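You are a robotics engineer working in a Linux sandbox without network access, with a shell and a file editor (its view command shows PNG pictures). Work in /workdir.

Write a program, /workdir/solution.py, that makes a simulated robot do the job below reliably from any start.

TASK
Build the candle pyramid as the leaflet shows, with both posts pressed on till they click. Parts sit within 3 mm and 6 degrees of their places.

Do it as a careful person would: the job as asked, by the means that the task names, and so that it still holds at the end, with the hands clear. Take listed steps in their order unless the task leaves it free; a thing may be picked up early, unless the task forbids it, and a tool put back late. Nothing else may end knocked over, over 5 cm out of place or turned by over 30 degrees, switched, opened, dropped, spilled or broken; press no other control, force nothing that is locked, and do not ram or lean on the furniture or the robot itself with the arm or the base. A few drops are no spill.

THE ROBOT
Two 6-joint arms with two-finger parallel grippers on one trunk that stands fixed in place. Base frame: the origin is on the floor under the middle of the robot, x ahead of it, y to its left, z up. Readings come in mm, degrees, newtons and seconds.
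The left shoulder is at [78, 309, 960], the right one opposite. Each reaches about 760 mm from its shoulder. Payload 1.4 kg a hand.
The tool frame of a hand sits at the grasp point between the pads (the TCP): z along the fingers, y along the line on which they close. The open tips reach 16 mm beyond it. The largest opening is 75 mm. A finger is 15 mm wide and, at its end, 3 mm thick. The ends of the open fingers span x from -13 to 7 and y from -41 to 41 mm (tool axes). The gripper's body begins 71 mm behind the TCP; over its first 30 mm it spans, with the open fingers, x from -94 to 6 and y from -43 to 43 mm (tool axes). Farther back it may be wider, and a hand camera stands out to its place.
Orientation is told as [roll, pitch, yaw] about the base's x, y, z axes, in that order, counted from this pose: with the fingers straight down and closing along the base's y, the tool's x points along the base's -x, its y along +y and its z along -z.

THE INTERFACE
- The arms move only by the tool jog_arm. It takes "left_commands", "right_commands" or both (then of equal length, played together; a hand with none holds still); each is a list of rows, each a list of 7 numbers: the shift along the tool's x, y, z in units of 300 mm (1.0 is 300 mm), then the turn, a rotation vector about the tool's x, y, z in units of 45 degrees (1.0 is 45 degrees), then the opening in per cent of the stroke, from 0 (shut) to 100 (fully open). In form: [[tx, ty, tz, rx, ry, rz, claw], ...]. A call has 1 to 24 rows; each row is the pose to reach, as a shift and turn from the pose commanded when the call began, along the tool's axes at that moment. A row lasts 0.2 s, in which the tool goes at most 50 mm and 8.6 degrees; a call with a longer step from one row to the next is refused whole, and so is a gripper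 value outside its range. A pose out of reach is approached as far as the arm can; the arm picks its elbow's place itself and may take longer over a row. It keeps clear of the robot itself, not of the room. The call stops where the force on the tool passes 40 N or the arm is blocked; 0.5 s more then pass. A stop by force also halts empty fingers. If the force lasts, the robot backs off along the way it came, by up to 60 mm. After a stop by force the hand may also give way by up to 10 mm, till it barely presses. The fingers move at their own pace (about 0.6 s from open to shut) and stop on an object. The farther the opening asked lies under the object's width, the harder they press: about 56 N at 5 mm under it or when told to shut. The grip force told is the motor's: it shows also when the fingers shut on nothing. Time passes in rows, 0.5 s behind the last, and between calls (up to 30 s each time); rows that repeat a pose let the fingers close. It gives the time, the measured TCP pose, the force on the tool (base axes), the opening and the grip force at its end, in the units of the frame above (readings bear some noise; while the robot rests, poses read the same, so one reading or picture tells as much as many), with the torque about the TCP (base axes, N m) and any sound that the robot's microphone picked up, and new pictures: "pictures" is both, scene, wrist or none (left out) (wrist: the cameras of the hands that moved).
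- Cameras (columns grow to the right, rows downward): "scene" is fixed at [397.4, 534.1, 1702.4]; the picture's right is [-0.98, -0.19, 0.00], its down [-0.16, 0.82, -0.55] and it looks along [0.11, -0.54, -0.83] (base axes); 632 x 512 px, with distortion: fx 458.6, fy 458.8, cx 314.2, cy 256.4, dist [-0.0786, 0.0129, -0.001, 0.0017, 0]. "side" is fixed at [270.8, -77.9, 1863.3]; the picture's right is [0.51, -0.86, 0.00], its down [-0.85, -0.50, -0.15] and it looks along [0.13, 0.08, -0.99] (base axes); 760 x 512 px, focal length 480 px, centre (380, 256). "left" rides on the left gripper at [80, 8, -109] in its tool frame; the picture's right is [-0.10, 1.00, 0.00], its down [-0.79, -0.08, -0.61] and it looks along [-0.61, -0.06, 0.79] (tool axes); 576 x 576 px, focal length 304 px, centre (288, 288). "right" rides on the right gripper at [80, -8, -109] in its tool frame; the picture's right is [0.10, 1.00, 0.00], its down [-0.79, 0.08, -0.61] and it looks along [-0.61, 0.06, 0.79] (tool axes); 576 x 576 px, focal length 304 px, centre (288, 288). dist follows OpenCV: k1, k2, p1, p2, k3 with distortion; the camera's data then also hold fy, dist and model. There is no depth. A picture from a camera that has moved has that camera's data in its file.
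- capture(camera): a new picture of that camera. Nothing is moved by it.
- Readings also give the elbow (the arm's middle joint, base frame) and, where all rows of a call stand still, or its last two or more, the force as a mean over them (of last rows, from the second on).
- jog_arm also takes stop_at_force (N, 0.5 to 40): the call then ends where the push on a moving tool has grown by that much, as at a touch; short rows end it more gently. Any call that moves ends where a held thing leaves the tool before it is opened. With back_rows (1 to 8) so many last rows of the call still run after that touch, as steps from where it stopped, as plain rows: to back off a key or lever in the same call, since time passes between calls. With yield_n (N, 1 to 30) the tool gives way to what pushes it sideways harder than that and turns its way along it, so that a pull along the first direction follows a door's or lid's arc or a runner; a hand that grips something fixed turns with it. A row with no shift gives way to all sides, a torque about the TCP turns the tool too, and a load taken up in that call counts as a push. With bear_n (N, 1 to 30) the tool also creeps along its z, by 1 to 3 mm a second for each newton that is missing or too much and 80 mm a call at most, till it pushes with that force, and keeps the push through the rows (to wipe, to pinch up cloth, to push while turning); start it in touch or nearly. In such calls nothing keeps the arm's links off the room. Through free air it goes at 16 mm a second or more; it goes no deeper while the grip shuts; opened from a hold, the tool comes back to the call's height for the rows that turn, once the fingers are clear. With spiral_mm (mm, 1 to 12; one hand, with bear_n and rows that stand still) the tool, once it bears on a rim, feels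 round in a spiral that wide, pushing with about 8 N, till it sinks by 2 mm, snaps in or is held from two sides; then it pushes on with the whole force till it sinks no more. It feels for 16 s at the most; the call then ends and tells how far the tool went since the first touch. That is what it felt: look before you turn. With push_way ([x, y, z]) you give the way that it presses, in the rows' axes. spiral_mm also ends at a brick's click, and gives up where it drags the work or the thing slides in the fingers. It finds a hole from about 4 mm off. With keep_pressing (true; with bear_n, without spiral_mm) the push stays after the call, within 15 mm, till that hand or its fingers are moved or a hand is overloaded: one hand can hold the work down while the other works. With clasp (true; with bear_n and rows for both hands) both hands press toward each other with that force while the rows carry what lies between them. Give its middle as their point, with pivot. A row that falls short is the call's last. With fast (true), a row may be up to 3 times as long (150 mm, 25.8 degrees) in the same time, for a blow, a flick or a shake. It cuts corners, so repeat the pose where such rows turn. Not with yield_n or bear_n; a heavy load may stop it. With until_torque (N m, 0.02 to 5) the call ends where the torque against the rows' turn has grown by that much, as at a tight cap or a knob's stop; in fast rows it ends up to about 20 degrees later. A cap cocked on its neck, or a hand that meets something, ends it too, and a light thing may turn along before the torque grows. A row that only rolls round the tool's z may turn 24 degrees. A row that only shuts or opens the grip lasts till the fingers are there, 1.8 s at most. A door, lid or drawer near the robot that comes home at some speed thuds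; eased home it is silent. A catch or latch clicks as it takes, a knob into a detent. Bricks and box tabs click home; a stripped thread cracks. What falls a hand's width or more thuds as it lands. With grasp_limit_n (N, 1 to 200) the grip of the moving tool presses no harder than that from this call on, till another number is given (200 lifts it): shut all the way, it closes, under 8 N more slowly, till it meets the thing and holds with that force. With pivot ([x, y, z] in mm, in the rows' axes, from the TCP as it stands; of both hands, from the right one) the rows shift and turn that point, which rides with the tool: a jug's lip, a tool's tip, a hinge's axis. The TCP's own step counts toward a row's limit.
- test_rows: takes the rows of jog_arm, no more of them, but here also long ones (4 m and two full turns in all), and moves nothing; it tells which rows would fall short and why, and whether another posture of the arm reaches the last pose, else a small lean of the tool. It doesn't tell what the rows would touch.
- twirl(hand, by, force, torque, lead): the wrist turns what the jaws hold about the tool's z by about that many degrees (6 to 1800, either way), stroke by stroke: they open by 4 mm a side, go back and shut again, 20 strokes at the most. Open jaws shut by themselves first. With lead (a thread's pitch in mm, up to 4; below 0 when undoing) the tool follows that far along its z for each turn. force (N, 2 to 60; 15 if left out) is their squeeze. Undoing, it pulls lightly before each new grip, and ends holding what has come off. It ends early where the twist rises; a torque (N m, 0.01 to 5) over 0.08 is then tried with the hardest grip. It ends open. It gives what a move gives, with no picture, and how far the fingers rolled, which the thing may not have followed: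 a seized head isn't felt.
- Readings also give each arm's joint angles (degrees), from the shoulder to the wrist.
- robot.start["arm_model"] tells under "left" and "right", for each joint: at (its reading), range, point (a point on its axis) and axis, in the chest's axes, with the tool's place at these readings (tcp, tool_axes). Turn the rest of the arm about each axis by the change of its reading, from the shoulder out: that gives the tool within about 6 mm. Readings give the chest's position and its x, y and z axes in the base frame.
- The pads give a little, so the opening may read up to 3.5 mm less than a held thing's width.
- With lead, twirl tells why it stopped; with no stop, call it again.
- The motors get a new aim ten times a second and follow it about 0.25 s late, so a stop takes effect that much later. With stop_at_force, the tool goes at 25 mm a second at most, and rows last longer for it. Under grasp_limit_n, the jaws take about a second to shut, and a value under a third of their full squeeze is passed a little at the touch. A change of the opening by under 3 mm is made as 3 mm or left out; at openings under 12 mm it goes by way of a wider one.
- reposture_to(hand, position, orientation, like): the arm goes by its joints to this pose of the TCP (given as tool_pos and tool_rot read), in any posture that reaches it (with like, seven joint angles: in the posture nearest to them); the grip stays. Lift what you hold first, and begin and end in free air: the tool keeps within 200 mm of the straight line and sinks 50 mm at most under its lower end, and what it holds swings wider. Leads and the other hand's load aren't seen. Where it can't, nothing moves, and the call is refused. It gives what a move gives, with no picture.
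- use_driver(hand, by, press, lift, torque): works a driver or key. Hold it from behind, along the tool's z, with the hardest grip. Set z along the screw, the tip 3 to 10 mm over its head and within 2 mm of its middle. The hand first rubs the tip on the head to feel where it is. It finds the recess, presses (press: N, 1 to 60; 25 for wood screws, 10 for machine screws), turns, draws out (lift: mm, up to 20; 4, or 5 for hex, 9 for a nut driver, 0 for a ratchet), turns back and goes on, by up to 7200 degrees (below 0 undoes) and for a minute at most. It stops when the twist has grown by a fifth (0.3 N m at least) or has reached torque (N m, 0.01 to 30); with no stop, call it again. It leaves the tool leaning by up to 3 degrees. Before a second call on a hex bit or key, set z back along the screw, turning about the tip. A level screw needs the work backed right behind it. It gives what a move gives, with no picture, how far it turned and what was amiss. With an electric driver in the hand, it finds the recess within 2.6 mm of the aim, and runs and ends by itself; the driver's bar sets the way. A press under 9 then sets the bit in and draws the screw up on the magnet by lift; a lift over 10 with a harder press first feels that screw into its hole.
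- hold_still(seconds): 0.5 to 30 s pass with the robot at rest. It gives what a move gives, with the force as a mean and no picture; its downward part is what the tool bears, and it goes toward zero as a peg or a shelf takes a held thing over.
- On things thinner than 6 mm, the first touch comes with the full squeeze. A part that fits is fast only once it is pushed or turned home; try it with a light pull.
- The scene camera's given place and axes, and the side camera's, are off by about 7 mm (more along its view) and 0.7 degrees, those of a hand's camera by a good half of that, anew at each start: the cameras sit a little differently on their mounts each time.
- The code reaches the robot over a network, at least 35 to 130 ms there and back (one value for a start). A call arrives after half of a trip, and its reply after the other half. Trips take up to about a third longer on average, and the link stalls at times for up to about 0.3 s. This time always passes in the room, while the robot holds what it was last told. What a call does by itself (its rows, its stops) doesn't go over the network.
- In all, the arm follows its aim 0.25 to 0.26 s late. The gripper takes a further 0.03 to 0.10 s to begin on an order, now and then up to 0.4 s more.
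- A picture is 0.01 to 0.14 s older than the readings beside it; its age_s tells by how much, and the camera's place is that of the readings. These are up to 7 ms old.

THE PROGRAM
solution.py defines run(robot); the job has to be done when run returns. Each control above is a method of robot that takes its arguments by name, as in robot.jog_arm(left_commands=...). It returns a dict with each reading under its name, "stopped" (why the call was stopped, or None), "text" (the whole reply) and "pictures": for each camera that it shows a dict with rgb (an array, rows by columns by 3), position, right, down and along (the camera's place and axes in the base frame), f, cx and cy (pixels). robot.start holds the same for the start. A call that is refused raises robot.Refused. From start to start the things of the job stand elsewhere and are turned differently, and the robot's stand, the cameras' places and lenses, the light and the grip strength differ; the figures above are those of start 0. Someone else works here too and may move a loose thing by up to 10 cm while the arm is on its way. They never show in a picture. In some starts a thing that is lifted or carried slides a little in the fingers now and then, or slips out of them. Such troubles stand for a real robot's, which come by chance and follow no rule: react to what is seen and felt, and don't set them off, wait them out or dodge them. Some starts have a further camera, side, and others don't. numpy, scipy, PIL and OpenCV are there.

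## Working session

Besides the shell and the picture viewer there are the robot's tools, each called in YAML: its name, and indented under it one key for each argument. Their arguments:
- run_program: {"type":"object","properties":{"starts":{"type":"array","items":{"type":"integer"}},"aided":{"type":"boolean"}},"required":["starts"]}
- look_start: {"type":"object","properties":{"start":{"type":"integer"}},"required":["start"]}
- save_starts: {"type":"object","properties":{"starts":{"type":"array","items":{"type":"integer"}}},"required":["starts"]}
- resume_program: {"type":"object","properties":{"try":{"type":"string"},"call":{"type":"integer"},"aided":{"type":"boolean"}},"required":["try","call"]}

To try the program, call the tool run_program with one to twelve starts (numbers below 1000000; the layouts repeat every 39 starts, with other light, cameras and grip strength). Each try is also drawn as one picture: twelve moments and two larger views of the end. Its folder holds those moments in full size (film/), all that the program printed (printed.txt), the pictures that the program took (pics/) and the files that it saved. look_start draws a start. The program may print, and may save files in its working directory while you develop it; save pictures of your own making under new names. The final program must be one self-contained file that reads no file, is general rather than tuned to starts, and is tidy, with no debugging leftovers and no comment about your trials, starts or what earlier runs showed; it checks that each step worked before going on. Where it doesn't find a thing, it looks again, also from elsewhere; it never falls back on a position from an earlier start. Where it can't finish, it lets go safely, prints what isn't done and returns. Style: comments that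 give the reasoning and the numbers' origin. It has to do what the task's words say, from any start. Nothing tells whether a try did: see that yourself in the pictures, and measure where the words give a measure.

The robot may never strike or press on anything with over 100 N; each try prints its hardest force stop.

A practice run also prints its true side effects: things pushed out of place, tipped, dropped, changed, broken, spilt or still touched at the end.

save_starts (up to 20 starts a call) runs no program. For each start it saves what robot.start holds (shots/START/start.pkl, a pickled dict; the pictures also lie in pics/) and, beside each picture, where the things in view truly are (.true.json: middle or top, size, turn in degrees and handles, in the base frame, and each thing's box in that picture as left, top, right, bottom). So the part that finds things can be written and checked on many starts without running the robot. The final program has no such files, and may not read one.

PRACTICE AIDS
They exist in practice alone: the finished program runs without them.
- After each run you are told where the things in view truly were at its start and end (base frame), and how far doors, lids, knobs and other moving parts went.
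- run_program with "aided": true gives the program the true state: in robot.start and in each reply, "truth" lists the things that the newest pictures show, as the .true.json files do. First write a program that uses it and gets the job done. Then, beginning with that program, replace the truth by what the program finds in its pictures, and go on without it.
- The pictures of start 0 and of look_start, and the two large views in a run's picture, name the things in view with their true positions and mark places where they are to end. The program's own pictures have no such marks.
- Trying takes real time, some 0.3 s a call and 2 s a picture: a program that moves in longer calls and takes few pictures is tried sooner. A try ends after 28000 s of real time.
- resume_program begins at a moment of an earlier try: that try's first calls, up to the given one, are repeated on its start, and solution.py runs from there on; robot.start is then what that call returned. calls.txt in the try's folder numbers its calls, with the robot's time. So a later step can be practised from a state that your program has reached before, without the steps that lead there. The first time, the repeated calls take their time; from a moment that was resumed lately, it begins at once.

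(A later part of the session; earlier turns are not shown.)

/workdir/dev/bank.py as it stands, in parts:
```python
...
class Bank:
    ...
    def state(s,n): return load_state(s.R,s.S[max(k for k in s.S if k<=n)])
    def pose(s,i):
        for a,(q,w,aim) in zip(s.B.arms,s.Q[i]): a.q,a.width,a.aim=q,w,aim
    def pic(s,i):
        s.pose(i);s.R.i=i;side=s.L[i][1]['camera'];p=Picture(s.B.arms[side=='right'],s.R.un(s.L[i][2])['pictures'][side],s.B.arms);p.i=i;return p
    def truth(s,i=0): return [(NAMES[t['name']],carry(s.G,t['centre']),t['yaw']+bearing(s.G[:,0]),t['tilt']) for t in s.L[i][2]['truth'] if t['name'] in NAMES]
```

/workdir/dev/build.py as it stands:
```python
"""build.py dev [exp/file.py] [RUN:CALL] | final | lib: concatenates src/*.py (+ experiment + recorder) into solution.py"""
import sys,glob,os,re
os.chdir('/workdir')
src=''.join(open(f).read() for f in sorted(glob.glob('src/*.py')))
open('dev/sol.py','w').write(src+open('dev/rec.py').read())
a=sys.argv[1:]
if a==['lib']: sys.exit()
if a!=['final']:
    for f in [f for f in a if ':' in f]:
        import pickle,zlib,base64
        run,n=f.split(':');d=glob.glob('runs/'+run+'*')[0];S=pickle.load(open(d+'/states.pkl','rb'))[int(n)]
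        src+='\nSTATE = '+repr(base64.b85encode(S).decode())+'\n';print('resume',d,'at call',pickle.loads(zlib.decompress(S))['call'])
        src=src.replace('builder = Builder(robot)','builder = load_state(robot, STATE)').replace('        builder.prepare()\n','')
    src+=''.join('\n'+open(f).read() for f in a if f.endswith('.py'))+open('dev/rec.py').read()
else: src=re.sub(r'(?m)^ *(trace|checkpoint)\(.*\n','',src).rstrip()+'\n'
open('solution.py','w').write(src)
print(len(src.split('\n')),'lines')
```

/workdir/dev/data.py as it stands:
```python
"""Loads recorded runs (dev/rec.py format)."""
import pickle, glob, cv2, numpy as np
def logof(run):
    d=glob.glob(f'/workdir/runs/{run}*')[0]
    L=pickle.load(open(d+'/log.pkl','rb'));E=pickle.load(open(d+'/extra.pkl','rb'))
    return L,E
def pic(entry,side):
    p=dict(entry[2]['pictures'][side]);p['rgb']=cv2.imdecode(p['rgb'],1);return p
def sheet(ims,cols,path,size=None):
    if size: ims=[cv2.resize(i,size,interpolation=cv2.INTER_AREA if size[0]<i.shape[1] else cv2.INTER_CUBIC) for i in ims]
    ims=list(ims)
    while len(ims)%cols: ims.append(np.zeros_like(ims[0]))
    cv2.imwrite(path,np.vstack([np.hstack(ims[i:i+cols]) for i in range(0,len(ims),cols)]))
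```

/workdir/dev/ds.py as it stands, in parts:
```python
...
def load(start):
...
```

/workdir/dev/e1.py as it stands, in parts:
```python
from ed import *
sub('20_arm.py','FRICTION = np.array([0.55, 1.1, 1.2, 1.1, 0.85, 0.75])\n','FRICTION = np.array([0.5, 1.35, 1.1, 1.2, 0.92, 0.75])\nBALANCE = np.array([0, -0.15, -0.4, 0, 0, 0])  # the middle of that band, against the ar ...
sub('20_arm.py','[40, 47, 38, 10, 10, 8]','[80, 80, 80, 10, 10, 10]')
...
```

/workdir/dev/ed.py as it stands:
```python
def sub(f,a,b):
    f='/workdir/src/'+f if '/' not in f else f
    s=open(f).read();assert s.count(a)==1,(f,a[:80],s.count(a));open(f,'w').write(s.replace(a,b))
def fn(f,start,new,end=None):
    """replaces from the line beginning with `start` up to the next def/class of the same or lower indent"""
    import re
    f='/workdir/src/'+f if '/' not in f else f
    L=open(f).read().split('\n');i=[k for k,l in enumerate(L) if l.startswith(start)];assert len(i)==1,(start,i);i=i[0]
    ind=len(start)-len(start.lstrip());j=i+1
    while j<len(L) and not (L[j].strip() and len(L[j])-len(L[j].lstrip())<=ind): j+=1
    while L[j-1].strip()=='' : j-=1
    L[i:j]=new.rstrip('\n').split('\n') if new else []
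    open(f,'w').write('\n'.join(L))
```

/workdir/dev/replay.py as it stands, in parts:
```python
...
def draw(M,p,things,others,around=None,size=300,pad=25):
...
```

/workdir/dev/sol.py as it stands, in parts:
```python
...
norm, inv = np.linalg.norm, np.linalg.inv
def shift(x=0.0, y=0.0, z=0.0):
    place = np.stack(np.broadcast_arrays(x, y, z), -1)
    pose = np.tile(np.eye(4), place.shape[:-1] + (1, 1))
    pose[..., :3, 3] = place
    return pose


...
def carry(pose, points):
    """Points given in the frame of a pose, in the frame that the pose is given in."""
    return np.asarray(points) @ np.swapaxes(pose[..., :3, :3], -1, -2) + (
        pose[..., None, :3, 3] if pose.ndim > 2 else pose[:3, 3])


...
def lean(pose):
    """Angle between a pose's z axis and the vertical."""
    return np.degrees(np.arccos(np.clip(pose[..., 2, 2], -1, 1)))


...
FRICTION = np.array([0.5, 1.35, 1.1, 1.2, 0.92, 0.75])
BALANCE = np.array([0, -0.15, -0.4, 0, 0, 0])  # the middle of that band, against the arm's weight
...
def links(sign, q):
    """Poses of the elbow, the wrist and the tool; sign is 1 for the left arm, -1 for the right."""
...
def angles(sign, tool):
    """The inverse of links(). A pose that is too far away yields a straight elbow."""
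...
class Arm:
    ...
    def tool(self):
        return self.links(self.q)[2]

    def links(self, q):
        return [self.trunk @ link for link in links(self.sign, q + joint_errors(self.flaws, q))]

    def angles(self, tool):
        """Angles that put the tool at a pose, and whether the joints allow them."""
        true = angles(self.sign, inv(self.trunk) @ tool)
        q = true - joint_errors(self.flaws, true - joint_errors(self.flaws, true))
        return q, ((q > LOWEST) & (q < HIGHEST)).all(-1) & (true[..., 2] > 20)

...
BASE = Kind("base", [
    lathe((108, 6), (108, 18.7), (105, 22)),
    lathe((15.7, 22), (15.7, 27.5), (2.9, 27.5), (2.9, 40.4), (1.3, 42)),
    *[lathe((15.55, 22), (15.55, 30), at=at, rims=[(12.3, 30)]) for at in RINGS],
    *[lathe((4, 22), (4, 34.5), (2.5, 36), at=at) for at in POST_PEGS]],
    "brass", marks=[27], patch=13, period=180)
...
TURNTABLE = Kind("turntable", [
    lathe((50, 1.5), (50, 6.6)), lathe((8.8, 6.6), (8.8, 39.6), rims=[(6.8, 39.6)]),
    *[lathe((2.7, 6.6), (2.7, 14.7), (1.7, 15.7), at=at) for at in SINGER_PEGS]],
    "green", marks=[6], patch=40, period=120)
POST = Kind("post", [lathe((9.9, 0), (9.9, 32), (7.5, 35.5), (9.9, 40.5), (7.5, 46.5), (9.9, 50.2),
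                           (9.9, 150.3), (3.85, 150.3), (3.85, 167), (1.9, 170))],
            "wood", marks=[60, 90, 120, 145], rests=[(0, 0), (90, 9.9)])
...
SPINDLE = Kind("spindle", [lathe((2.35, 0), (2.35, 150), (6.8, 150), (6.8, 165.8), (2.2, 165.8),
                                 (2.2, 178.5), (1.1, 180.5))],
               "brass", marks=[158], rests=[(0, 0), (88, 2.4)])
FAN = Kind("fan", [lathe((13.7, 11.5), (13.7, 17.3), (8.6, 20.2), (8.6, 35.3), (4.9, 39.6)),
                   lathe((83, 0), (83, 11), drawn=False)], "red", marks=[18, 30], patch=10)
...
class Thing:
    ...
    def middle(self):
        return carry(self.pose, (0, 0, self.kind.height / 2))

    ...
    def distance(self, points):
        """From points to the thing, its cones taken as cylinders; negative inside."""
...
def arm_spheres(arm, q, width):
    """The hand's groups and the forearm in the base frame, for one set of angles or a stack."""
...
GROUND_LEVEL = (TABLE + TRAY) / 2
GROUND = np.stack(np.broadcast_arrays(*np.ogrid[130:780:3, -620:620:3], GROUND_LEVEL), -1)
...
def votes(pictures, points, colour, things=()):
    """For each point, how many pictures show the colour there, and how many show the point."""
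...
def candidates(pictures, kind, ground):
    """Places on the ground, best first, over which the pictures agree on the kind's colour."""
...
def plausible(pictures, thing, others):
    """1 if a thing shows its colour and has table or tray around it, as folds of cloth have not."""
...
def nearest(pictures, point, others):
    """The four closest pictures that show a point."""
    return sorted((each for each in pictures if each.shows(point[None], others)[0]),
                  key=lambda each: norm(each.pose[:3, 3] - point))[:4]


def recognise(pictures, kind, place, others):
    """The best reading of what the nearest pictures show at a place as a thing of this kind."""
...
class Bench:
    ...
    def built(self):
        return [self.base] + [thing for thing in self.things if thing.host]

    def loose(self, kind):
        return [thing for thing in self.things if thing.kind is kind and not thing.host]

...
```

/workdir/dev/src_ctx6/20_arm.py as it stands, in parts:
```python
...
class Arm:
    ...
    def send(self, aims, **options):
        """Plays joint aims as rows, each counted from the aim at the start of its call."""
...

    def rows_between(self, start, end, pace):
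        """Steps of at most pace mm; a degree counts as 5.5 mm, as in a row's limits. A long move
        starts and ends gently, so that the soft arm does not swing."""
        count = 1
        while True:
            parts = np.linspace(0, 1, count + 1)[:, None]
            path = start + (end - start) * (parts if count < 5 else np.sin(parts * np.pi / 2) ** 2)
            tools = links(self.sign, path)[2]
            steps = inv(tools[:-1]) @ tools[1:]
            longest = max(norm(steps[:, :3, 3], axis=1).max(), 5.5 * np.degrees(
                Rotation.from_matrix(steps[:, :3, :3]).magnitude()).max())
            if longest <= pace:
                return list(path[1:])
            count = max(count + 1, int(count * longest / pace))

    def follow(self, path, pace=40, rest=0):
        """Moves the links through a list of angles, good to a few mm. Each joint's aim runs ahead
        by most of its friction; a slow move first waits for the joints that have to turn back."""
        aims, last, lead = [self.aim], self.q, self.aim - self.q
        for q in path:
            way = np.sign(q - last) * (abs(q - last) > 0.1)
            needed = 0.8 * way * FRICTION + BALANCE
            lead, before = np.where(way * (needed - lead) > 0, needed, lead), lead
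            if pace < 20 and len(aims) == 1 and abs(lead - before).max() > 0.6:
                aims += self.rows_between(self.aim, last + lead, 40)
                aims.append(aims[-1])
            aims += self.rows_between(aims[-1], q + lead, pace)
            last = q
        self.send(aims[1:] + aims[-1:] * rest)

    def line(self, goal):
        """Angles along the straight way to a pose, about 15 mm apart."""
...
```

```bash
cd /workdir/dev && cat > c1.py <<'E'
from bank import *
import sys
K=Bank(sys.argv[1])
for i in range(int(sys.argv[2]),int(sys.argv[3])+1):
    n,k,r=K.L[i]
    if n=='jog_arm':
        s='left' if 'left_commands' in k else 'right'
        print(i,s,len(k[s+'_commands']),'t%.1f'%r['clock'],np.array(r[s+'_tool_pos']),np.array(r[s+'_tool_rot']),'F',np.array(r[s+'_force']),'w',r[s+'_width'],r['stopped'],r.get('heard',''))
    else: print(i,n,k)
E
python c1.py 030_start18 146 157; python c1.py 030_start23 62 70; cat ../runs/030_start18/printed.txt | tail -20 | cut -c1-400
```

```text
146 right 9 t295.5 [588.9   2.5 895.2] [ -1.1 -41.9  27.3] F [0.6 0.  1.5] w 18.5 None 
147 right 11 t298.4 [588.1   1.5 893.8] [ -1.1 -41.8  27.3] F [0.  0.7 3.8] w 18.5 None snap
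148 right 1 t299.2 [588.8   1.  894.4] [ -1.  -42.   27.1] F [-3.5 -1.2 -1.2] w 18.5 None 
149 right 1 t300.6 [588.5   1.6 894.4] [ -1.  -42.   27.2] F [-0.8  0.5  0.4] w 45.6 None 
150 right 12 t303.5 [590.5   1.4 968. ] [ -0.9 -43.2  27.1] F [-11.5  -7.5  -3.7] w 45.6 None 
151 capture {'camera': 'right'}
152 capture {'camera': 'left'}
153 left 24 t309.3 [ 285.7  382.3 1033.6] [  0.  -28.6  19.8] F [ 0.8 -0.3 -3.7] w 44.0 None 
154 right 1 t310.1 [589.    0.4 967.2] [ -1.  -42.6  27.2] F [-11.2  -5.5  -3.1] w 45.6 None 
155 right 6 t311.9 [ 647.  -116.6  956.7] [  2.1 -61.5  20. ] F [10.1  1.9  0.7] w 45.6 None 
156 right 5 t313.4 [ 655.1 -123.5  954.7] [ -1.6 -64.6  21.7] F [0.8 0.3 4.5] w 45.6 None 
157 capture {'camera': 'right'}
62 capture {'camera': 'left'}
63 left 18 t127.0 [407.  -37.1 990.9] [  1.9 -34.2  10.8] F [ 3.2 -3.9  3.4] w 74.9 None 
64 capture {'camera': 'left'}
65 left 12 t130.1 [311.6 119.7 984.4] [ -0.2 -44.2  35.6] F [ 2.4 -2.9  1.2] w 74.9 None 
66 capture {'camera': 'left'}
67 left 1 t153.0 [311.1 119.7 984.3] [ -0.6 -44.3  36. ] F [ 2.1 -2.2  1.4] w 43.9 None 
68 left 24 t158.4 [ 400.8 -104.3  833.7] [  3.1 -21.6 -50.9] F [-7.9  8.4 -0.1] w 43.9 None 
69 left 1 t159.1 [ 400.9 -104.3  833.7] [  3.1 -21.6 -50.9] F [-7.9  8.8 -1.3] w 43.9 None 
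70 capture {'camera': 'left'}
Looking again, as the post is not where it was.
Looking again, as no arm can bring a post to its place.
Looking again, as the pyramid is not where it was.
Looking again, as the pyramid is not where it was.
ution.py", line 1834, in run
    try: _run(r)
         ~~~~^^^
  File "solution.py", line 1776, in run
    builder.build()
    ~~~~~~~~~~~~~^^
  File "solution.py", line 1744, in build
    checkpoint(self, seat)
    ~~~~~~~~~~^^^^^^^^^^^^
  File "solution.py", line 1870, in checkpoint
    if late: raise TimeoutError('dev limit')
             ^^^^^^^^^^^^^^^^^^^^^^^^^^^^^^^
TimeoutError: dev limit

372 JUDGE worst 0.0 BAD brass candle cup off 392 tilt 45; BAD brass candle cup off 315 tilt 0; BAD brass candle cup off 256 tilt 0; BAD brass candle c
calls 373 pics 134 real 975 cpu 160
```

View /workdir/runs/030_start18/film.png

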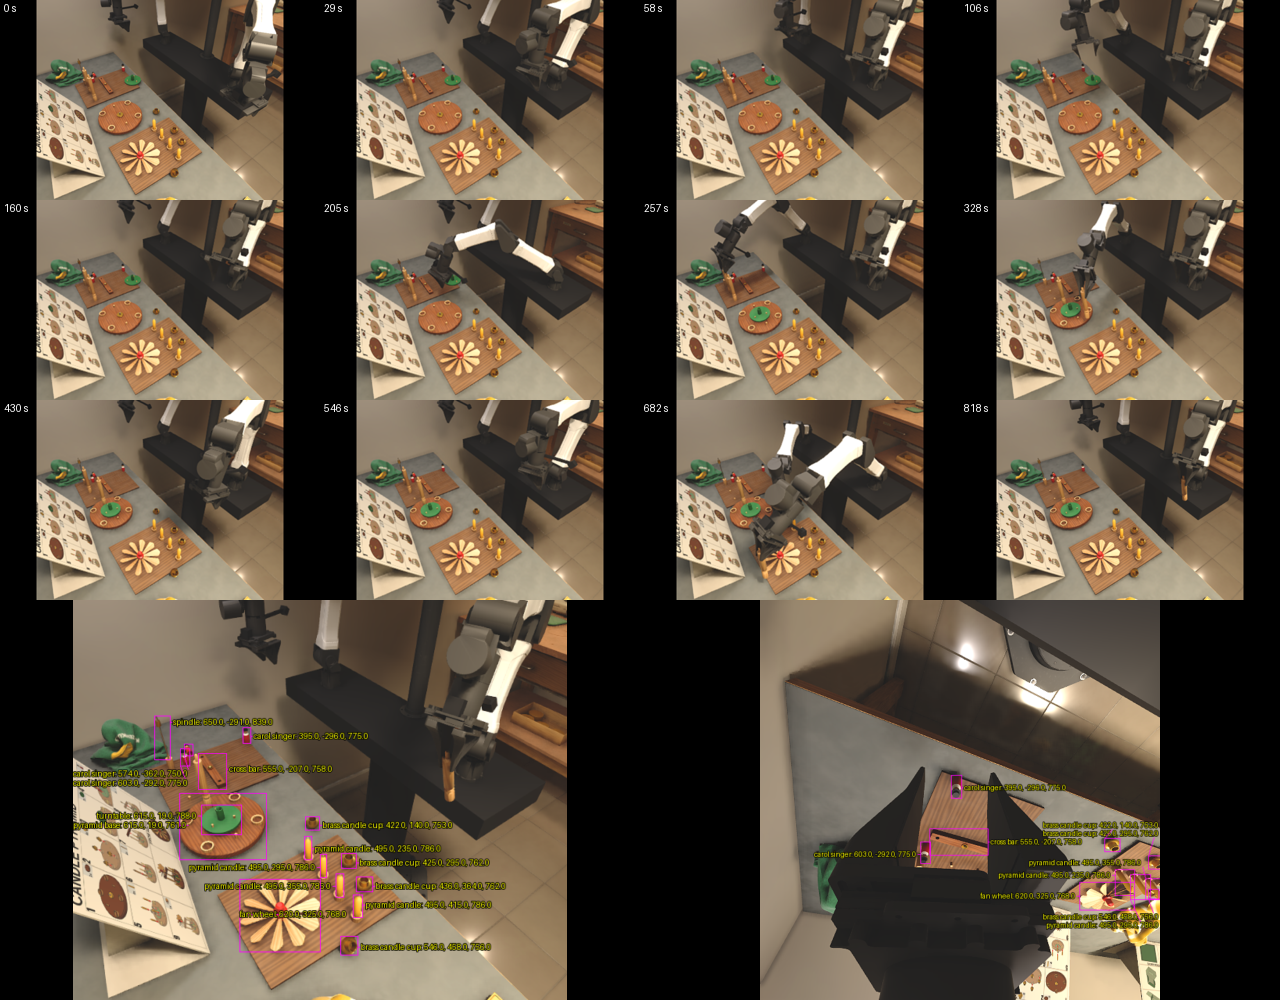

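```bash
cd /workdir/dev && cat > c2.py <<'E'
from bank import *
K=Bank('030_start18');K.B=B=K.state(152);ims=[]
for i in (151,152,157):
    p=K.pic(i);ims.append(draw(sol,p,[t for t in B.things if t.kind in(BASE,POST)],B.things,None,576))
a=B.arms[1];post=[t for t in B.things if t.kind is POST and t.host][0];print(post.pose[:3,3])
K.pose(154);q0=a.q.copy();K.pose(155);q1=a.q.copy()
for q in np.linspace(q0,q1,8):
    print(a.links(q)[2][:3,3],[round(float((post.distance(c)-r).min()),1) for c,r in arm_spheres(a,q,45.6)])
a=B.arms[0];K.pose(152);q0=a.q.copy();print('left',a.tool[:3,3],q0)
k=K.L[153][1]['left_commands'];aim=K.Q[152][0][2]
for w in np.array(k):
    D=shift(*w[:3]*300);D[:3,:3]=Rotation.from_rotvec(w[3:6]*45,degrees=True).as_matrix();q=angles(1,links(1,aim)[2]@D)
    print(a.links(q)[2][:3,3],[round(float(min((t.distance(c)-r).min() for t in B.built())),1) for c,r in arm_spheres(a,q,44)])
sheet(ims,3,'../v/x.png')
E
python c2.py
```

```text
[588.8   0.7 759.9]
[588.3  -0.  967.2] [29.5, 29.6, 97.2, 125.8, 132.0, 233.5, 162.9]
[602.4 -13.4 965.6] [22.2, 44.2, 92.8, 122.9, 125.0, 228.7, 159.0]
[614.6 -28.2 964.1] [25.2, 61.3, 89.0, 122.7, 122.2, 225.8, 157.5]
[624.8 -44.2 962.6] [36.8, 79.2, 89.0, 125.4, 123.7, 225.0, 158.6]
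[632.8 -61.3 961.3] [51.4, 96.9, 93.0, 130.8, 128.7, 226.4, 162.4]
[638.6 -79.2 960.2] [67.1, 113.6, 100.6, 138.8, 136.7, 230.1, 168.7]
[642.1 -97.8 959.4] [83.5, 130.4, 111.2, 149.1, 147.9, 236.0, 177.4]
[ 643.2 -116.9  958.7] [99.9, 147.1, 124.2, 161.2, 161.4, 244.1, 188.2]
left [491.4  50.2 854.6] [ 16.   34.9 118.2 -33.5  39.2 -18.7]
[487.8  50.5 847.6] [69.3, 76.9, 97.4, 132.3, 62.5, 213.1, 150.3]
[490.3  55.2 850.3] [70.2, 79.0, 100.7, 135.7, 66.7, 217.1, 154.6]
[494.2  63.1 854.9] [70.2, 83.1, 106.3, 141.4, 74.1, 224.0, 161.8]
[498.9  74.1 861.3] [69.4, 89.9, 114.6, 149.7, 85.0, 233.7, 172.0]
[503.8  88.3 869.3] [72.9, 98.0, 125.9, 160.9, 99.8, 246.5, 185.3]
[508.1 105.7 878.8] [82.6, 105.1, 140.6, 174.9, 118.3, 262.4, 201.5]
[511.1 125.9 889.6] [99.0, 111.7, 158.7, 191.7, 140.4, 281.1, 220.6]
[512.  148.6 901.6] [119.6, 122.6, 179.1, 211.3, 165.6, 302.5, 242.2]
[509.9 173.3 914.5] [137.2, 136.1, 201.6, 233.1, 193.3, 326.0, 265.8]
[504.3 199.3 928. ] [158.0, 153.4, 224.9, 256.9, 223.0, 351.3, 291.0]
[495.  225.8 941.8] [181.4, 174.4, 249.3, 281.9, 253.9, 377.5, 317.1]
[481.9 251.9 955.5] [208.4, 198.3, 274.6, 307.5, 285.2, 402.5, 343.5]
[465.2 276.8 968.9] [237.3, 223.8, 300.1, 333.2, 316.3, 427.5, 369.5]
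[445.5 299.7 981.7] [267.1, 250.0, 325.1, 358.2, 346.5, 452.1, 394.7]
[423.6 320.1 993.6] [296.6, 276.0, 349.2, 382.1, 375.1, 475.5, 418.4]
[ 400.3  337.6 1004.5] [324.9, 301.0, 371.7, 404.4, 401.6, 497.2, 440.2]
[ 376.8  352.1 1014.1] [351.3, 324.4, 392.3, 424.7, 425.7, 516.9, 459.8]
[ 354.1  363.6 1022.5] [375.1, 345.7, 410.6, 442.6, 446.9, 534.1, 477.0]
[ 333.1  372.3 1029.4] [395.9, 364.3, 426.4, 458.0, 465.0, 548.8, 491.7]
[ 314.8  378.7 1035.1] [413.1, 380.1, 439.4, 470.8, 480.0, 560.7, 503.6]
[ 299.8  383.1 1039.4] [426.6, 392.5, 449.7, 480.7, 491.6, 570.0, 512.9]
[ 288.7  385.9 1042.4] [436.3, 401.6, 457.1, 487.8, 499.9, 576.6, 519.5]
[ 281.9  387.4 1044.2] [442.3, 407.1, 461.5, 492.1, 504.9, 580.6, 523.4]
[ 279.6  387.9 1044.8] [444.2, 408.9, 463.0, 493.6, 506.6, 581.9, 524.8]
```

View /workdir/v/x.png

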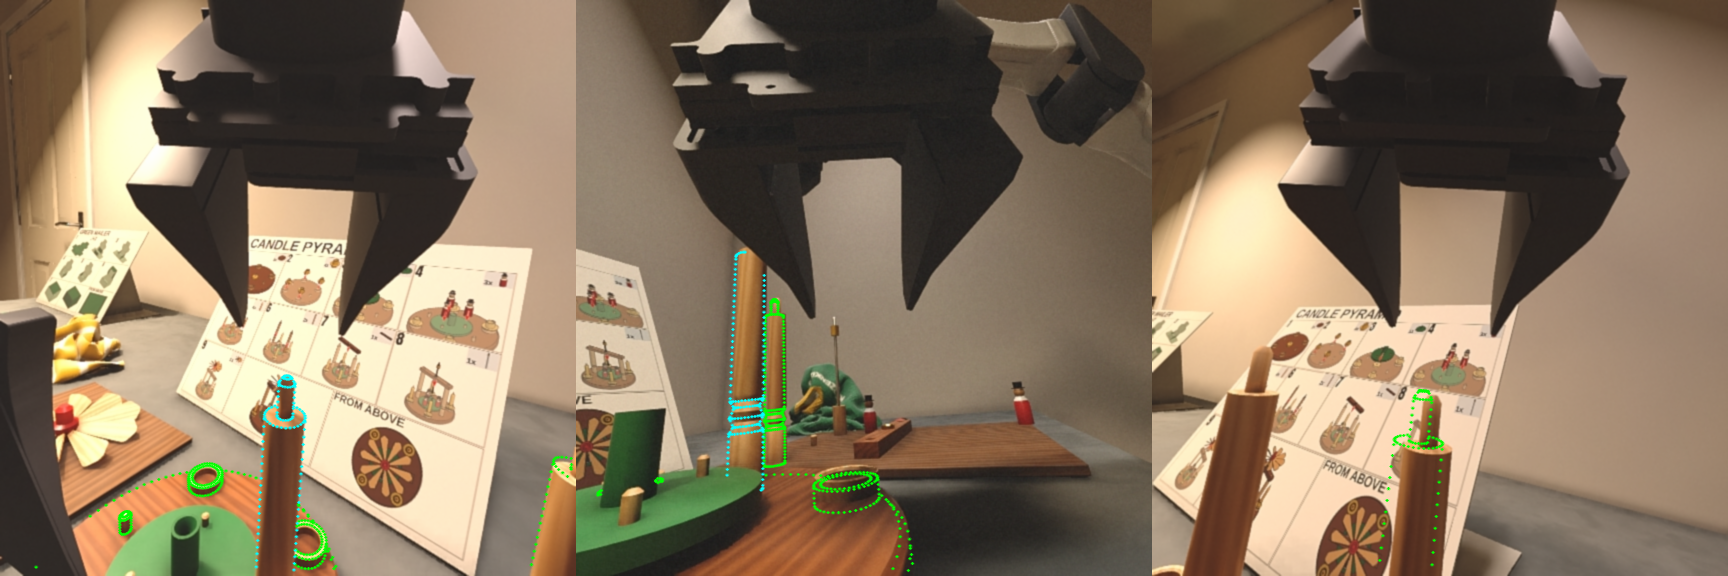

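```bash
cd /workdir/dev && cat > mv.py <<'E'
"""mv.py RUNGLOB: when did things jump (truth) while no hand was holding them"""
import pickle,glob,sys,numpy as np
np.set_printoptions(precision=0,suppress=True);N=np.linalg.norm
for d in sorted(sum((glob.glob(f'/workdir/runs/{a}*') for a in sys.argv[1:]),[])):
    try: L=pickle.load(open(d+'/log.pkl','rb'))
    except Exception: continue
    known=[];pos={};tr=[]
    for i,(n,k,r) in enumerate(L):
        for s in('left','right'):
            if s+'_tool_pos' in r: pos[s]=np.array(r[s+'_tool_pos'])
        tr.append((dict(pos),'grasp_limit_n' in k))
        if n not in('capture','start'): continue
        T=r.get('truth',[]);new=[];used=set()
        for t in T:
            c=np.array(t['centre']);m=[j for j,p in enumerate(known) if p[0]==t['name'] and N(p[2]-c)<9 and j not in used]
            if m: used.add(m[0]);known[m[0]]=(t['name'],i,c,t['yaw'],t['tilt'])
            else: new.append(t)
        for t in new:
            c=np.array(t['centre']);m=sorted((N(p[2]-c),j) for j,p in enumerate(known) if p[0]==t['name'] and j not in used)
            full=len([p for p in known if p[0]==t['name']])>={'brass candle cup':4,'pyramid candle':4,'carol singer':3}.get(t['name'],1)
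            if m and full:
                j=m[0][1];p=known[j];used.add(j);known[j]=(t['name'],i,c,t['yaw'],t['tilt'])
                if not any(g for _,g in tr[p[1]:]) and abs(c[2]-p[2][2])<12 and p[2][2]<800 and c[2]<800:
                    print(d[-12:],t['name'][-9:],p[1],i,p[2],c-p[2],'yaw',p[3],t['yaw'],'tilt',p[4],t['tilt'],'L',tr[p[1]][0]['left'],pos['left'],'R',tr[p[1]][0]['right'],pos['right'])
            else: known.append((t['name'],i,c,t['yaw'],t['tilt']));used.add(len(known)-1)
E
python mv.py 01 02 03 | cut -c1-220
```

```text
s/021_start0 andle cup 50 52 [641. -84. 795.] [ -2.  -2. -10.] yaw 98.0 98.0 tilt 2 2 L [604.  36. 857.] [604.  36. 857.] R [636. -80. 826.] [634. -82. 812.]
/030_start18 amid base 152 157 [589.  72. 761.] [ 26. -53.   0.] yaw -90.0 -84.0 tilt 0 0 L [488.  53. 854.] [ 285.  383. 1034.] R [590.   1. 968.] [ 655. -124.  955.]
/030_start18 turntable 152 157 [590.  72. 788.] [ 25. -53.   0.] yaw -6.0 -1.0 tilt 0 0 L [488.  53. 854.] [ 285.  383. 1034.] R [590.   1. 968.] [ 655. -124.  955.]
/030_start23 turntable 66 70 [402. -97. 769.] [ 27. -46.   0.] yaw -90.0 -90.0 tilt 0 0 L [312. 120. 984.] [ 401. -104.  834.] R [ 282. -383. 1034.] [ 281. -383. 1032.]
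```

```bash
cd /workdir/dev && cat > c3.py <<'E'
from bank import *
def sim(run,call,side,things):
    K=Bank(run);K.B=B=K.state(call);a=B.arms[side];K.pose(call-1);q=a.q.copy();aim=a.aim.copy();print('lead',aim-q);T=things(B)
    k=K.L[call][1][a.side+'_commands'];prev=aim;print('move',K.Q[call][side][0]-q,'endlead',K.Q[call][side][2]-K.Q[call][side][0])
    for w in np.array(k):
        D=shift(*w[:3]*300);D[:3,:3]=Rotation.from_rotvec(w[3:6]*45,degrees=True).as_matrix();nx=angles(a.sign,links(a.sign,aim)[2]@D)
        for u in np.linspace(prev,nx,4)[1:] if len(k)<10 else [nx]:
            q=np.clip(q,u-BALANCE-FRICTION,u-BALANCE+FRICTION)
            print(a.links(q)[2][:3,3],[round(float(min((t.distance(c)-r).min() for t in T)),1) for c,r in arm_spheres(a,q,a.width)])
        prev=nx
sim('030_start18',155,1,lambda B:B.built())
sim('030_start23',68,0,lambda B:B.loose(TURNTABLE))
E
python c3.py
```

```text
lead [ 0.   1.2 -1.   1.1  0.  -0. ]
move [-14.1 -16.2  43.1 -45.6  -8.8  -4.1] endlead [-0.5 -1.9  1.2 -2.8  0.7 -1. ]
[588.3  -0.  967.2] [29.5, 29.6, 97.2, 125.8, 132.0, 233.5, 162.9]
[588.2  -1.7 965.1] [26.8, 29.0, 95.7, 124.0, 132.1, 232.1, 161.4]
[590.7  -4.4 960.7] [21.4, 29.2, 91.5, 119.7, 129.5, 227.9, 157.0]
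[597.9 -11.3 949.4] [8.4, 34.6, 80.4, 108.4, 123.0, 216.7, 145.7]
[604.1 -17.5 947.4] [6.2, 43.0, 76.5, 106.6, 120.3, 213.8, 143.3]
[610.1 -24.  948.3] [9.9, 51.5, 75.9, 107.9, 119.1, 213.8, 144.0]
[617.5 -33.2 949.6] [19.1, 63.0, 76.4, 110.8, 119.0, 214.3, 145.6]
[624.2 -43.  951. ] [29.3, 74.7, 78.5, 114.6, 120.1, 215.6, 148.3]
[630.1 -53.2 952.5] [40.1, 86.3, 82.2, 119.4, 122.5, 217.6, 151.8]
[635.1 -63.8 954.2] [51.2, 97.9, 87.2, 125.2, 126.2, 220.5, 156.3]
[639.3 -74.7 955.9] [62.1, 109.4, 93.4, 131.7, 131.3, 224.0, 161.5]
[642.6 -86.  957.7] [72.7, 120.8, 100.7, 139.0, 137.5, 228.3, 167.6]
[644.4 -94.4 959.1] [80.6, 129.1, 106.6, 144.7, 142.7, 231.9, 172.5]
[ 645.8 -102.9  960.5] [88.6, 137.3, 112.9, 150.8, 148.4, 235.9, 177.8]
[ 646.6 -111.5  962. ] [96.4, 145.5, 119.5, 157.1, 154.5, 240.3, 183.4]
[ 646.8 -114.7  962.6] [99.3, 148.4, 122.0, 159.5, 156.8, 241.9, 185.6]
[ 646.9 -117.9  963.2] [102.2, 151.4, 124.5, 161.9, 159.2, 243.7, 187.8]
[ 647.  -121.1  963.7] [105.1, 154.4, 127.1, 164.3, 161.6, 245.4, 190.0]
lead [ 0.4 -0.5 -0.3  0.1  1.1  0.7]
move [ -0.4  50.1 -43.9 -24.6 -41.  -85.9] endlead [-0.6  1.5 -1.1 -1.1 -0.7 -0.5]
[308.  123.6 978.8] [295.8, 266.1, 306.7, 346.6, 295.0, 433.5, 368.3]
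[307.8 123.7 978.8] [296.1, 266.1, 306.7, 346.6, 295.4, 433.5, 368.3]
[309.2 122.2 979.1] [295.5, 264.7, 305.0, 344.8, 296.4, 432.2, 366.7]
[311.6 113.8 975.4] [287.3, 255.8, 297.7, 337.3, 294.9, 426.6, 360.4]
[314.8 102.8 970.6] [276.3, 244.3, 288.4, 327.5, 292.8, 419.5, 352.2]
[318.7  89.9 964.6] [263.1, 231.0, 277.6, 315.9, 290.0, 410.9, 342.5]
[323.3  75.3 957.6] [248.1, 216.2, 265.4, 302.6, 286.3, 400.8, 331.2]
[328.5  59.6 949.4] [231.3, 199.1, 252.1, 287.9, 281.6, 389.3, 318.7]
[334.2  43.2 940.2] [213.2, 180.5, 238.1, 272.1, 275.5, 376.6, 305.0]
[340.4  26.3 930. ] [194.1, 161.5, 223.6, 255.6, 267.8, 363.0, 290.4]
[346.9   9.5 919. ] [174.4, 142.3, 208.9, 238.7, 258.4, 348.5, 275.3]
[353.5  -6.9 907.2] [152.8, 122.8, 194.1, 221.9, 247.1, 333.6, 259.9]
[360.2 -22.6 895.1] [130.3, 104.2, 179.5, 205.5, 234.0, 318.6, 244.6]
[366.9 -37.  882.9] [108.8, 87.0, 165.4, 189.9, 219.7, 303.8, 229.8]
[373.5 -49.9 871. ] [88.9, 71.6, 152.0, 175.6, 204.8, 289.7, 215.8]
[379.5 -61.4 859.8] [71.2, 58.3, 139.5, 162.7, 190.2, 276.5, 203.0]
[384.9 -71.4 849.5] [56.1, 46.9, 128.4, 151.5, 176.4, 264.6, 191.5]
[389.4 -79.6 840.6] [43.6, 37.6, 118.0, 142.2, 164.2, 254.5, 181.8]
[392.9 -86.1 833.4] [33.9, 30.5, 109.5, 134.9, 154.1, 246.3, 174.0]
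[395.5 -90.8 828. ] [27.2, 25.8, 103.5, 129.5, 146.6, 240.2, 168.3]
[397.  -93.6 824.8] [23.4, 23.3, 99.8, 126.3, 141.9, 236.5, 164.9]
[397.6 -94.6 823.7] [22.2, 22.5, 98.5, 125.2, 140.4, 235.3, 163.7]
[397.6 -94.6 823.7] [22.2, 22.5, 98.5, 125.2, 140.4, 235.3, 163.7]
[397.6 -94.6 823.7] [22.2, 22.5, 98.5, 125.2, 140.4, 235.3, 163.7]
```

```bash
cd /workdir/dev && cat > c4.py <<'E'
from bank import *
from scipy.optimize import minimize
D=[]
for run in ('030_start18','030_start37','030_start16','030_start23'):
    K=Bank(run)
    for i,(n,k,r) in enumerate(K.L):
        if n!='jog_arm' or 'refused' in r or r['stopped'] or 'out of reach' in r['text']: continue
        s=int('right_commands' in k);rows=np.array(k[('left','right')[s]+'_commands']);sg=1-2*s
        if len(rows)<4: continue
        q,w,aim=K.Q[i-1][s];T=shift(*(rows[:,:3]*300).T);T[:,:3,:3]=Rotation.from_rotvec(rows[:,3:6]*45,degrees=True).as_matrix()
        A=np.r_[[aim],angles(sg,links(sg,aim)[2]@T)]
        if abs(A[-1]-A[0]).max()>10 and abs(A[-1]-A[-2]).max()>.1: D.append((q,A,K.Q[i][s][0]))
print(len(D))
def model(j,tau,wait,f):
    out=[]
    for q,A,e in D:
        t=np.arange(0,.2*(len(A)-1)+wait,.02);u=np.interp(t,.2*np.arange(len(A)),A[:,j])-BALANCE[j];x=q[j];k=1-np.exp(-.02/tau)
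        for v in u:
            d=v-x;x+=k*(d-max(-f,min(f,d)))
        out.append(x-e[j])
    return np.array(out)
for j in range(6):
    for wait in (.3,.4,.5):
        r=least_squares(lambda p:model(j,p[0],wait,p[1]),[.2,1],loss='soft_l1',f_scale=.3,diff_step=1e-2);print(j+1,wait,r.x.round(3).tolist(),'rms %.2f'%r.fun.std(),end=' | ')
    print()
E
python c4.py
```

```text
220
1 0.3 [0.102, 0.603] rms 0.72 | 1 0.4 [0.135, 0.595] rms 0.72 | 1 0.5 [0.158, 0.595] rms 0.71 | 
2 0.3 [0.041, 0.943] rms 0.66 | 2 0.4 [0.056, 0.943] rms 0.66 | 2 0.5 [0.068, 0.943] rms 0.66 | 
3 0.3 [0.131, 1.108] rms 0.62 | 3 0.4 [0.164, 1.102] rms 0.62 | 3 0.5 [0.193, 1.1] rms 0.63 | 
4 0.3 [0.244, 0.831] rms 0.48 | 4 0.4 [0.286, 0.819] rms 0.49 | 4 0.5 [0.321, 0.821] rms 0.49 | 
5 0.3 [0.254, 0.617] rms 0.38 | 5 0.4 [0.295, 0.609] rms 0.38 | 5 0.5 [0.333, 0.603] rms 0.38 | 
6 0.3 [0.216, 0.678] rms 0.62 | 6 0.4 [0.255, 0.663] rms 0.61 | 6 0.5 [0.291, 0.654] rms 0.61 | 
scipy/optimize/_lsq/least_squares.py:235: RuntimeWarning: overflow encountered in square
  z = (f / f_scale) ** 2
/workdir/dev/c4.py:19: RuntimeWarning: overflow encountered in scalar multiply
  d=v-x;x+=k*(d-max(-f,min(f,d)))
```

```bash
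cd /workdir/dev && cp -r ../src src_ctx7 && python - <<'E'
from ed import *
fn('20_arm.py','    def rows_between(','''    def rows_between(self, start, end, pace, ahead=0):
        """Steps of at most pace mm; a degree counts as 5.5 mm, as in a row's limits. A long move
        starts and ends gently, so that the soft arm does not swing. Each joint is told its way so
        many rows ahead."""
        count = 1
        while True:
            parts = np.minimum((np.arange(1, count + 1)[:, None] + ahead) / count, 1)
            path = start + (end - start) * (parts if count < 5 else np.sin(parts * np.pi / 2) ** 2)
            tools = links(self.sign, np.r_[[start], path])[2]
            steps = inv(tools[:-1]) @ tools[1:]
            degrees = max(np.degrees(Rotation.from_matrix(steps[:, :3, :3]).magnitude()).max(),
                          abs(np.diff(np.r_[[start], path], axis=0)).max())
            longest = max(norm(steps[:, :3, 3], axis=1).max(), 5.5 * degrees)
            if longest <= pace:
                return list(path)
            count += 1''')
fn('20_arm.py','    def follow(','''    def follow(self, path, pace, rest=0):
        """Moves the links through a list of angles, good to a few mm. Each joint's aim runs ahead
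        by most of its friction, and the move first waits for the joints that have to turn back.
        In a fast move the joints that trail the others are also told their way earlier."""
        aims, last, lead = [self.aim], self.q, self.aim - self.q
        for q in path:
            way = np.sign(q - last) * (abs(q - last) > 0.1)
            needed = 0.8 * way * FRICTION + BALANCE
            lead, before = np.where(way * (needed - lead) > 0, needed, lead), lead
            if len(aims) == 1 and abs(lead - before).max() > 0.6:
                aims += self.rows_between(self.aim, last + lead, 40)
                aims += aims[-1:] * (pace < 20)
            aims += self.rows_between(aims[-1], q + lead, pace, TRAIL * (pace >= 20))
            last = q
        self.send(aims[1:] + aims[-1:] * rest)''')
sub('20_arm.py',"SAG = ","TRAIL = np.array([0.35, 0, 0.4, 1, 1, 0.85])  # rows by which the joints trail the shoulder\nSAG = ")
E
python build.py lib 2>/dev/null || (cd .. && python dev/build.py lib); cat > c5.py <<'E'
from bank import *
TAU=np.array([.12,.05,.145,.265,.275,.235]);FR=np.array([.6,1.1,1.1,.85,.65,.68])
def run(q,A):
    t=np.arange(0,.2*(len(A)-1)+.35,.02);U=np.transpose([np.interp(t,.2*np.arange(len(A)),A[:,j]) for j in range(6)])-BALANCE;x=q.copy();X=[]
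    for u in U:
        d=u-x;x=x+(1-np.exp(-.02/TAU))*(d-np.clip(d,-FR,FR));X.append(x)
    return np.array(X)
def stray(sg,X,q0,q1):
    P=lambda q:carry(links(sg,q)[2],[(0,0,16),(87,0,-118)]);line=P(np.linspace(q0,q1,300));x=P(X)
    return max(cdist(x[:,k],line[:,k]).min(1).max() for k in(0,1))
o=[]
for rn in ('030_start18','030_start37'):
    K=Bank(rn)
    for i,(n,k,r) in enumerate(K.L):
        if n!='jog_arm' or 'refused' in r or r['stopped'] or 'out of reach' in r['text']: continue
        s=int('right_commands' in k);rows=np.array(k[('left','right')[s]+'_commands']);sg=1-2*s
        if not 4<len(rows)<24 or len(K.L[i-1][1].get(('left','right')[s]+'_commands',[]))==24: continue
        q,w,aim=K.Q[i-1][s];T=shift(*(rows[:,:3]*300).T);T[:,:3,:3]=Rotation.from_rotvec(rows[:,3:6]*45,degrees=True).as_matrix()
        A=np.r_[[aim],angles(sg,links(sg,aim)[2]@T)];g=A[-1]-.8*np.sign(A[-1]-q)*FRICTION-BALANCE
        if norm(np.diff(T[:,:3,3],axis=0),axis=1).max()<18 or abs(g-q).max()<8: continue
        a=K.B.arms[s];a.q,a.aim=q,aim;out=[];a.send=lambda aims:out.extend(aims);a.follow([g],36,2)
        o.append((stray(sg,run(q,A),q,g),stray(sg,run(q,np.r_[[aim],out]),q,g),len(rows),len(out)))
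o=np.array(o);print(len(o),np.percentile(o,[50,90,100],axis=0))
E
python c5.py
```

```text
122 [[10.2  3.3 11.  13. ]
 [24.8  6.4 20.  24. ]
 [33.3 14.  23.  27. ]]
```

```bash
cd /workdir/dev && cat > g2.py <<'E'
from bank import *
K=Bank('030_start16');P=[K.pic(i) for i in K.caps if i<=67];B=K.B
sp=B.loose(SPINDLE)[0].pose[:3,3];po=B.loose(POST)[0].pose[:3,3];tp=po+(po-sp)*(1,1,0)*80/85;print(sp,po,tp)
C=candidates(P,POST,GROUND);print(C[:18,:2].tolist());print('rank',norm(C[:,:2]-tp[:2],axis=1).argmin(),norm(C[:,:2]-tp[:2],axis=1).min())
others=[t for t in B.things if t.kind in (BASE,TURNTABLE,FAN)]
t=recognise(P,POST,np.r_[tp[:2],GROUND_LEVEL],others);print(t.pose[:3,3],t.score,t.seen,lean(t.pose))
T=Thing(POST,shift(*tp));N=nearest(P,T.middle(),others);print(plausible(N,T,others))
for m in POST.marks: print(m,votes(P,tp[None]+(0,0,m),'wood'),votes(P,po[None]+(0,0,m),'wood'))
ims=[draw(sol,p,[T],others,None,400) for p in N]
K=Bank('030_start18');K.B=B=K.state(152)
for i in (152,202):
    p=K.pic(i);ims.append(draw(sol,p,[],[],np.array([[649.5,-200.5,749],[649.5,-200.5,770]]) if i==152 else None,400,14))
sheet(ims,4,'../v/x.png')
E
python g2.py
```

```text
[ 431.5 -385.8  750. ] [ 436.7 -301.2  749.5] [ 441.6 -221.6  749.5]
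[[193.0, -188.0], [130.0, 484.0], [496.0, 184.0], [610.0, -119.0], [586.0, 31.0], [148.0, 433.0], [496.0, 229.0], [433.0, -305.0], [490.0, 502.0], [490.0, -197.0], [178.0, -392.0], [202.0, 109.0], [184.0, -299.0], [130.0, 391.0], [199.0, 259.0], [130.0, 247.0], [493.0, 322.0], [493.0, 112.0]]
rank 30 6.382341462463727
[ 441.7 -221.8  749.8] 0.7450607117428723 492 0.05718352597794622
1
60 (array([10.]), array([14.])) (array([12.]), array([14.]))
90 (array([10.]), array([15.])) (array([8.]), array([12.]))
120 (array([8.]), array([12.])) (array([8.]), array([12.]))
145 (array([9.]), array([12.])) (array([4.]), array([10.]))
```

View /workdir/v/x.png

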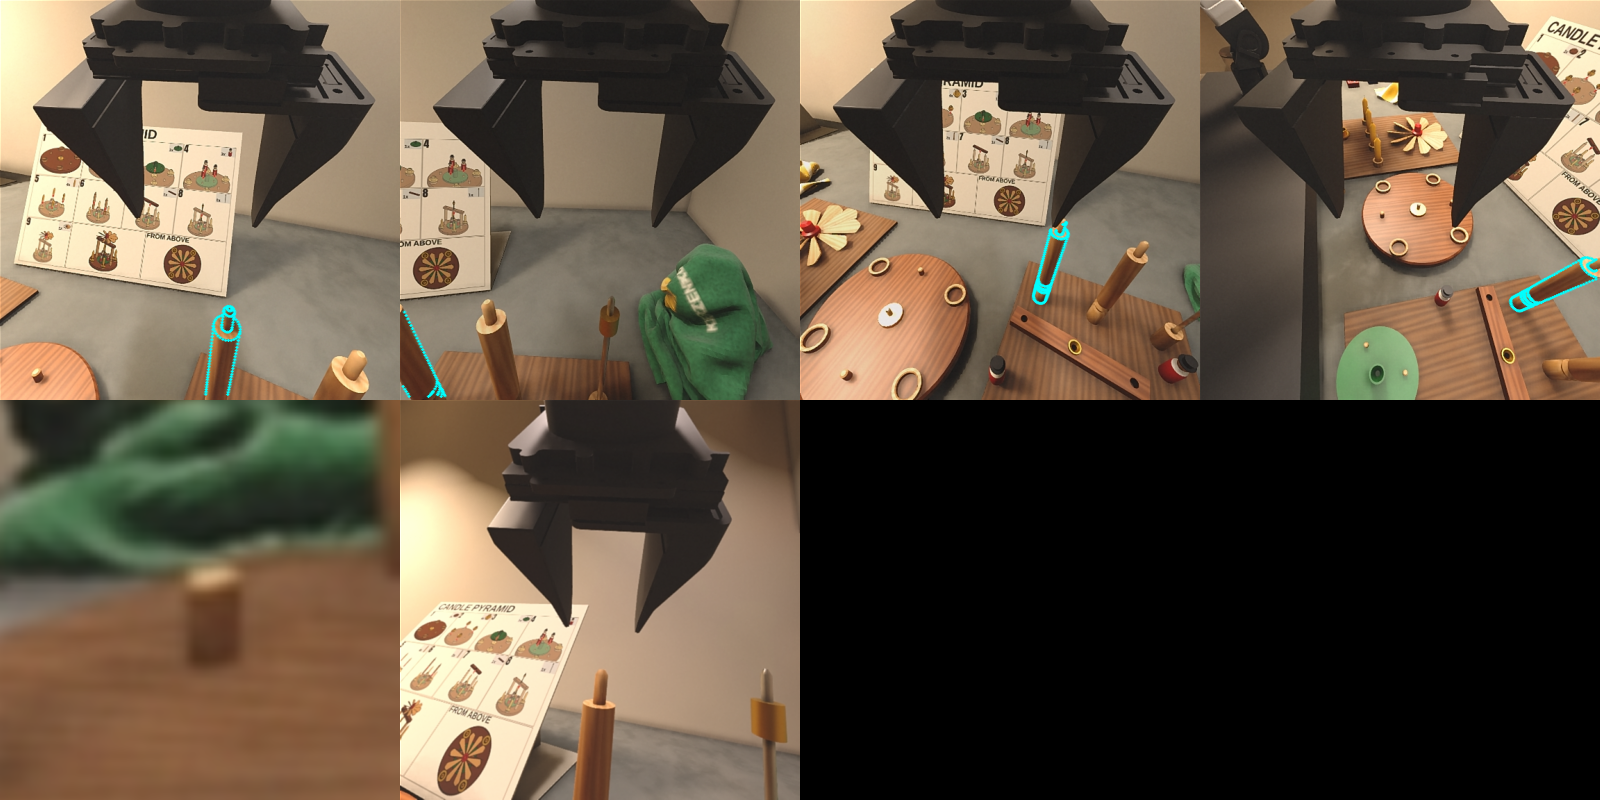

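```bash
cd /workdir/dev && cat > g3.py <<'E'
from bank import *
def peaks(share,t=.03):
    p=(share==cv2.dilate(share,np.ones((11,11))))&(share>t);return GROUND[p][np.argsort(-share[p])]
G=GROUND.reshape(-1,3);sh=GROUND.shape[:2];bl=lambda s,a:cv2.GaussianBlur(s,(0,0),a)
for d in sorted(glob.glob('../runs/027*')+glob.glob('../runs/030*')):
    try: K=Bank(os.path.basename(d))
    except Exception as e: continue
    n=min(K.S);P=[K.pic(i) for i in K.caps if i<=n][:30];B=K.B
    sp=[m for k,m,y,t in K.truth() if k is SPINDLE][0];tp=[sp+K.G[:3,:3]@(0,y,0) for y in(85,165)]
    V=np.array([votes(P,G+(0,0,m),'wood') for m in (60,90,120,145)]);a,v=V.mean(0)
    s=(a/(v+.5)).reshape(sh);s2=(a/(v+4)).reshape(sh);s3=(V[:,0]/(V[:,1]+2)).min(0).reshape(sh)
    s4=(V[2:,0].mean(0)/(V[2:,1].mean(0)+4)).reshape(sh)
    o=[]
    for C in (candidates(P,POST,GROUND),peaks(bl(s,1.2)-bl(s,4.8)),peaks(bl(s2,1.2)-bl(s2,4.8)),peaks(bl(s2,1.8)-bl(s2,6)),peaks(bl(s3,1.8)-bl(s3,6)),peaks(bl(s4,1.8)-bl(s4,6))):
        o.append([int(np.r_[np.where(norm(C[:,:2]-t[:2],axis=1)<15)[0],99][0]) for t in tp])
    print(d[-12:],*o)
E
python g3.py
```

```text
027_start110 [4, 15] [0, 1] [0, 1] [0, 1] [0, 1] [0, 1]
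027_start115 [2, 3] [0, 1] [1, 0] [1, 0] [1, 0] [1, 0]
027_start116 [5, 6] [0, 1] [0, 1] [0, 1] [1, 0] [1, 0]
/027_start81 [11, 6] [1, 0] [1, 0] [1, 0] [1, 0] [1, 0]
/027_start84 [4, 8] [0, 1] [0, 1] [0, 1] [0, 1] [0, 1]
/027_start94 [13, 15] [0, 1] [0, 1] [0, 1] [0, 1] [1, 0]
/027_start97 [3, 14] [0, 1] [0, 1] [0, 1] [0, 1] [1, 0]
/030_start16 [16, 99] [0, 99] [0, 99] [0, 1] [0, 1] [0, 1]
/030_start18 [2, 3] [0, 1] [1, 0] [0, 1] [0, 1] [1, 0]
/030_start23 [4, 1] [1, 0] [1, 0] [1, 0] [1, 0] [1, 0]
/030_start37 [1, 2] [0, 1] [1, 0] [1, 0] [1, 0] [1, 0]
```

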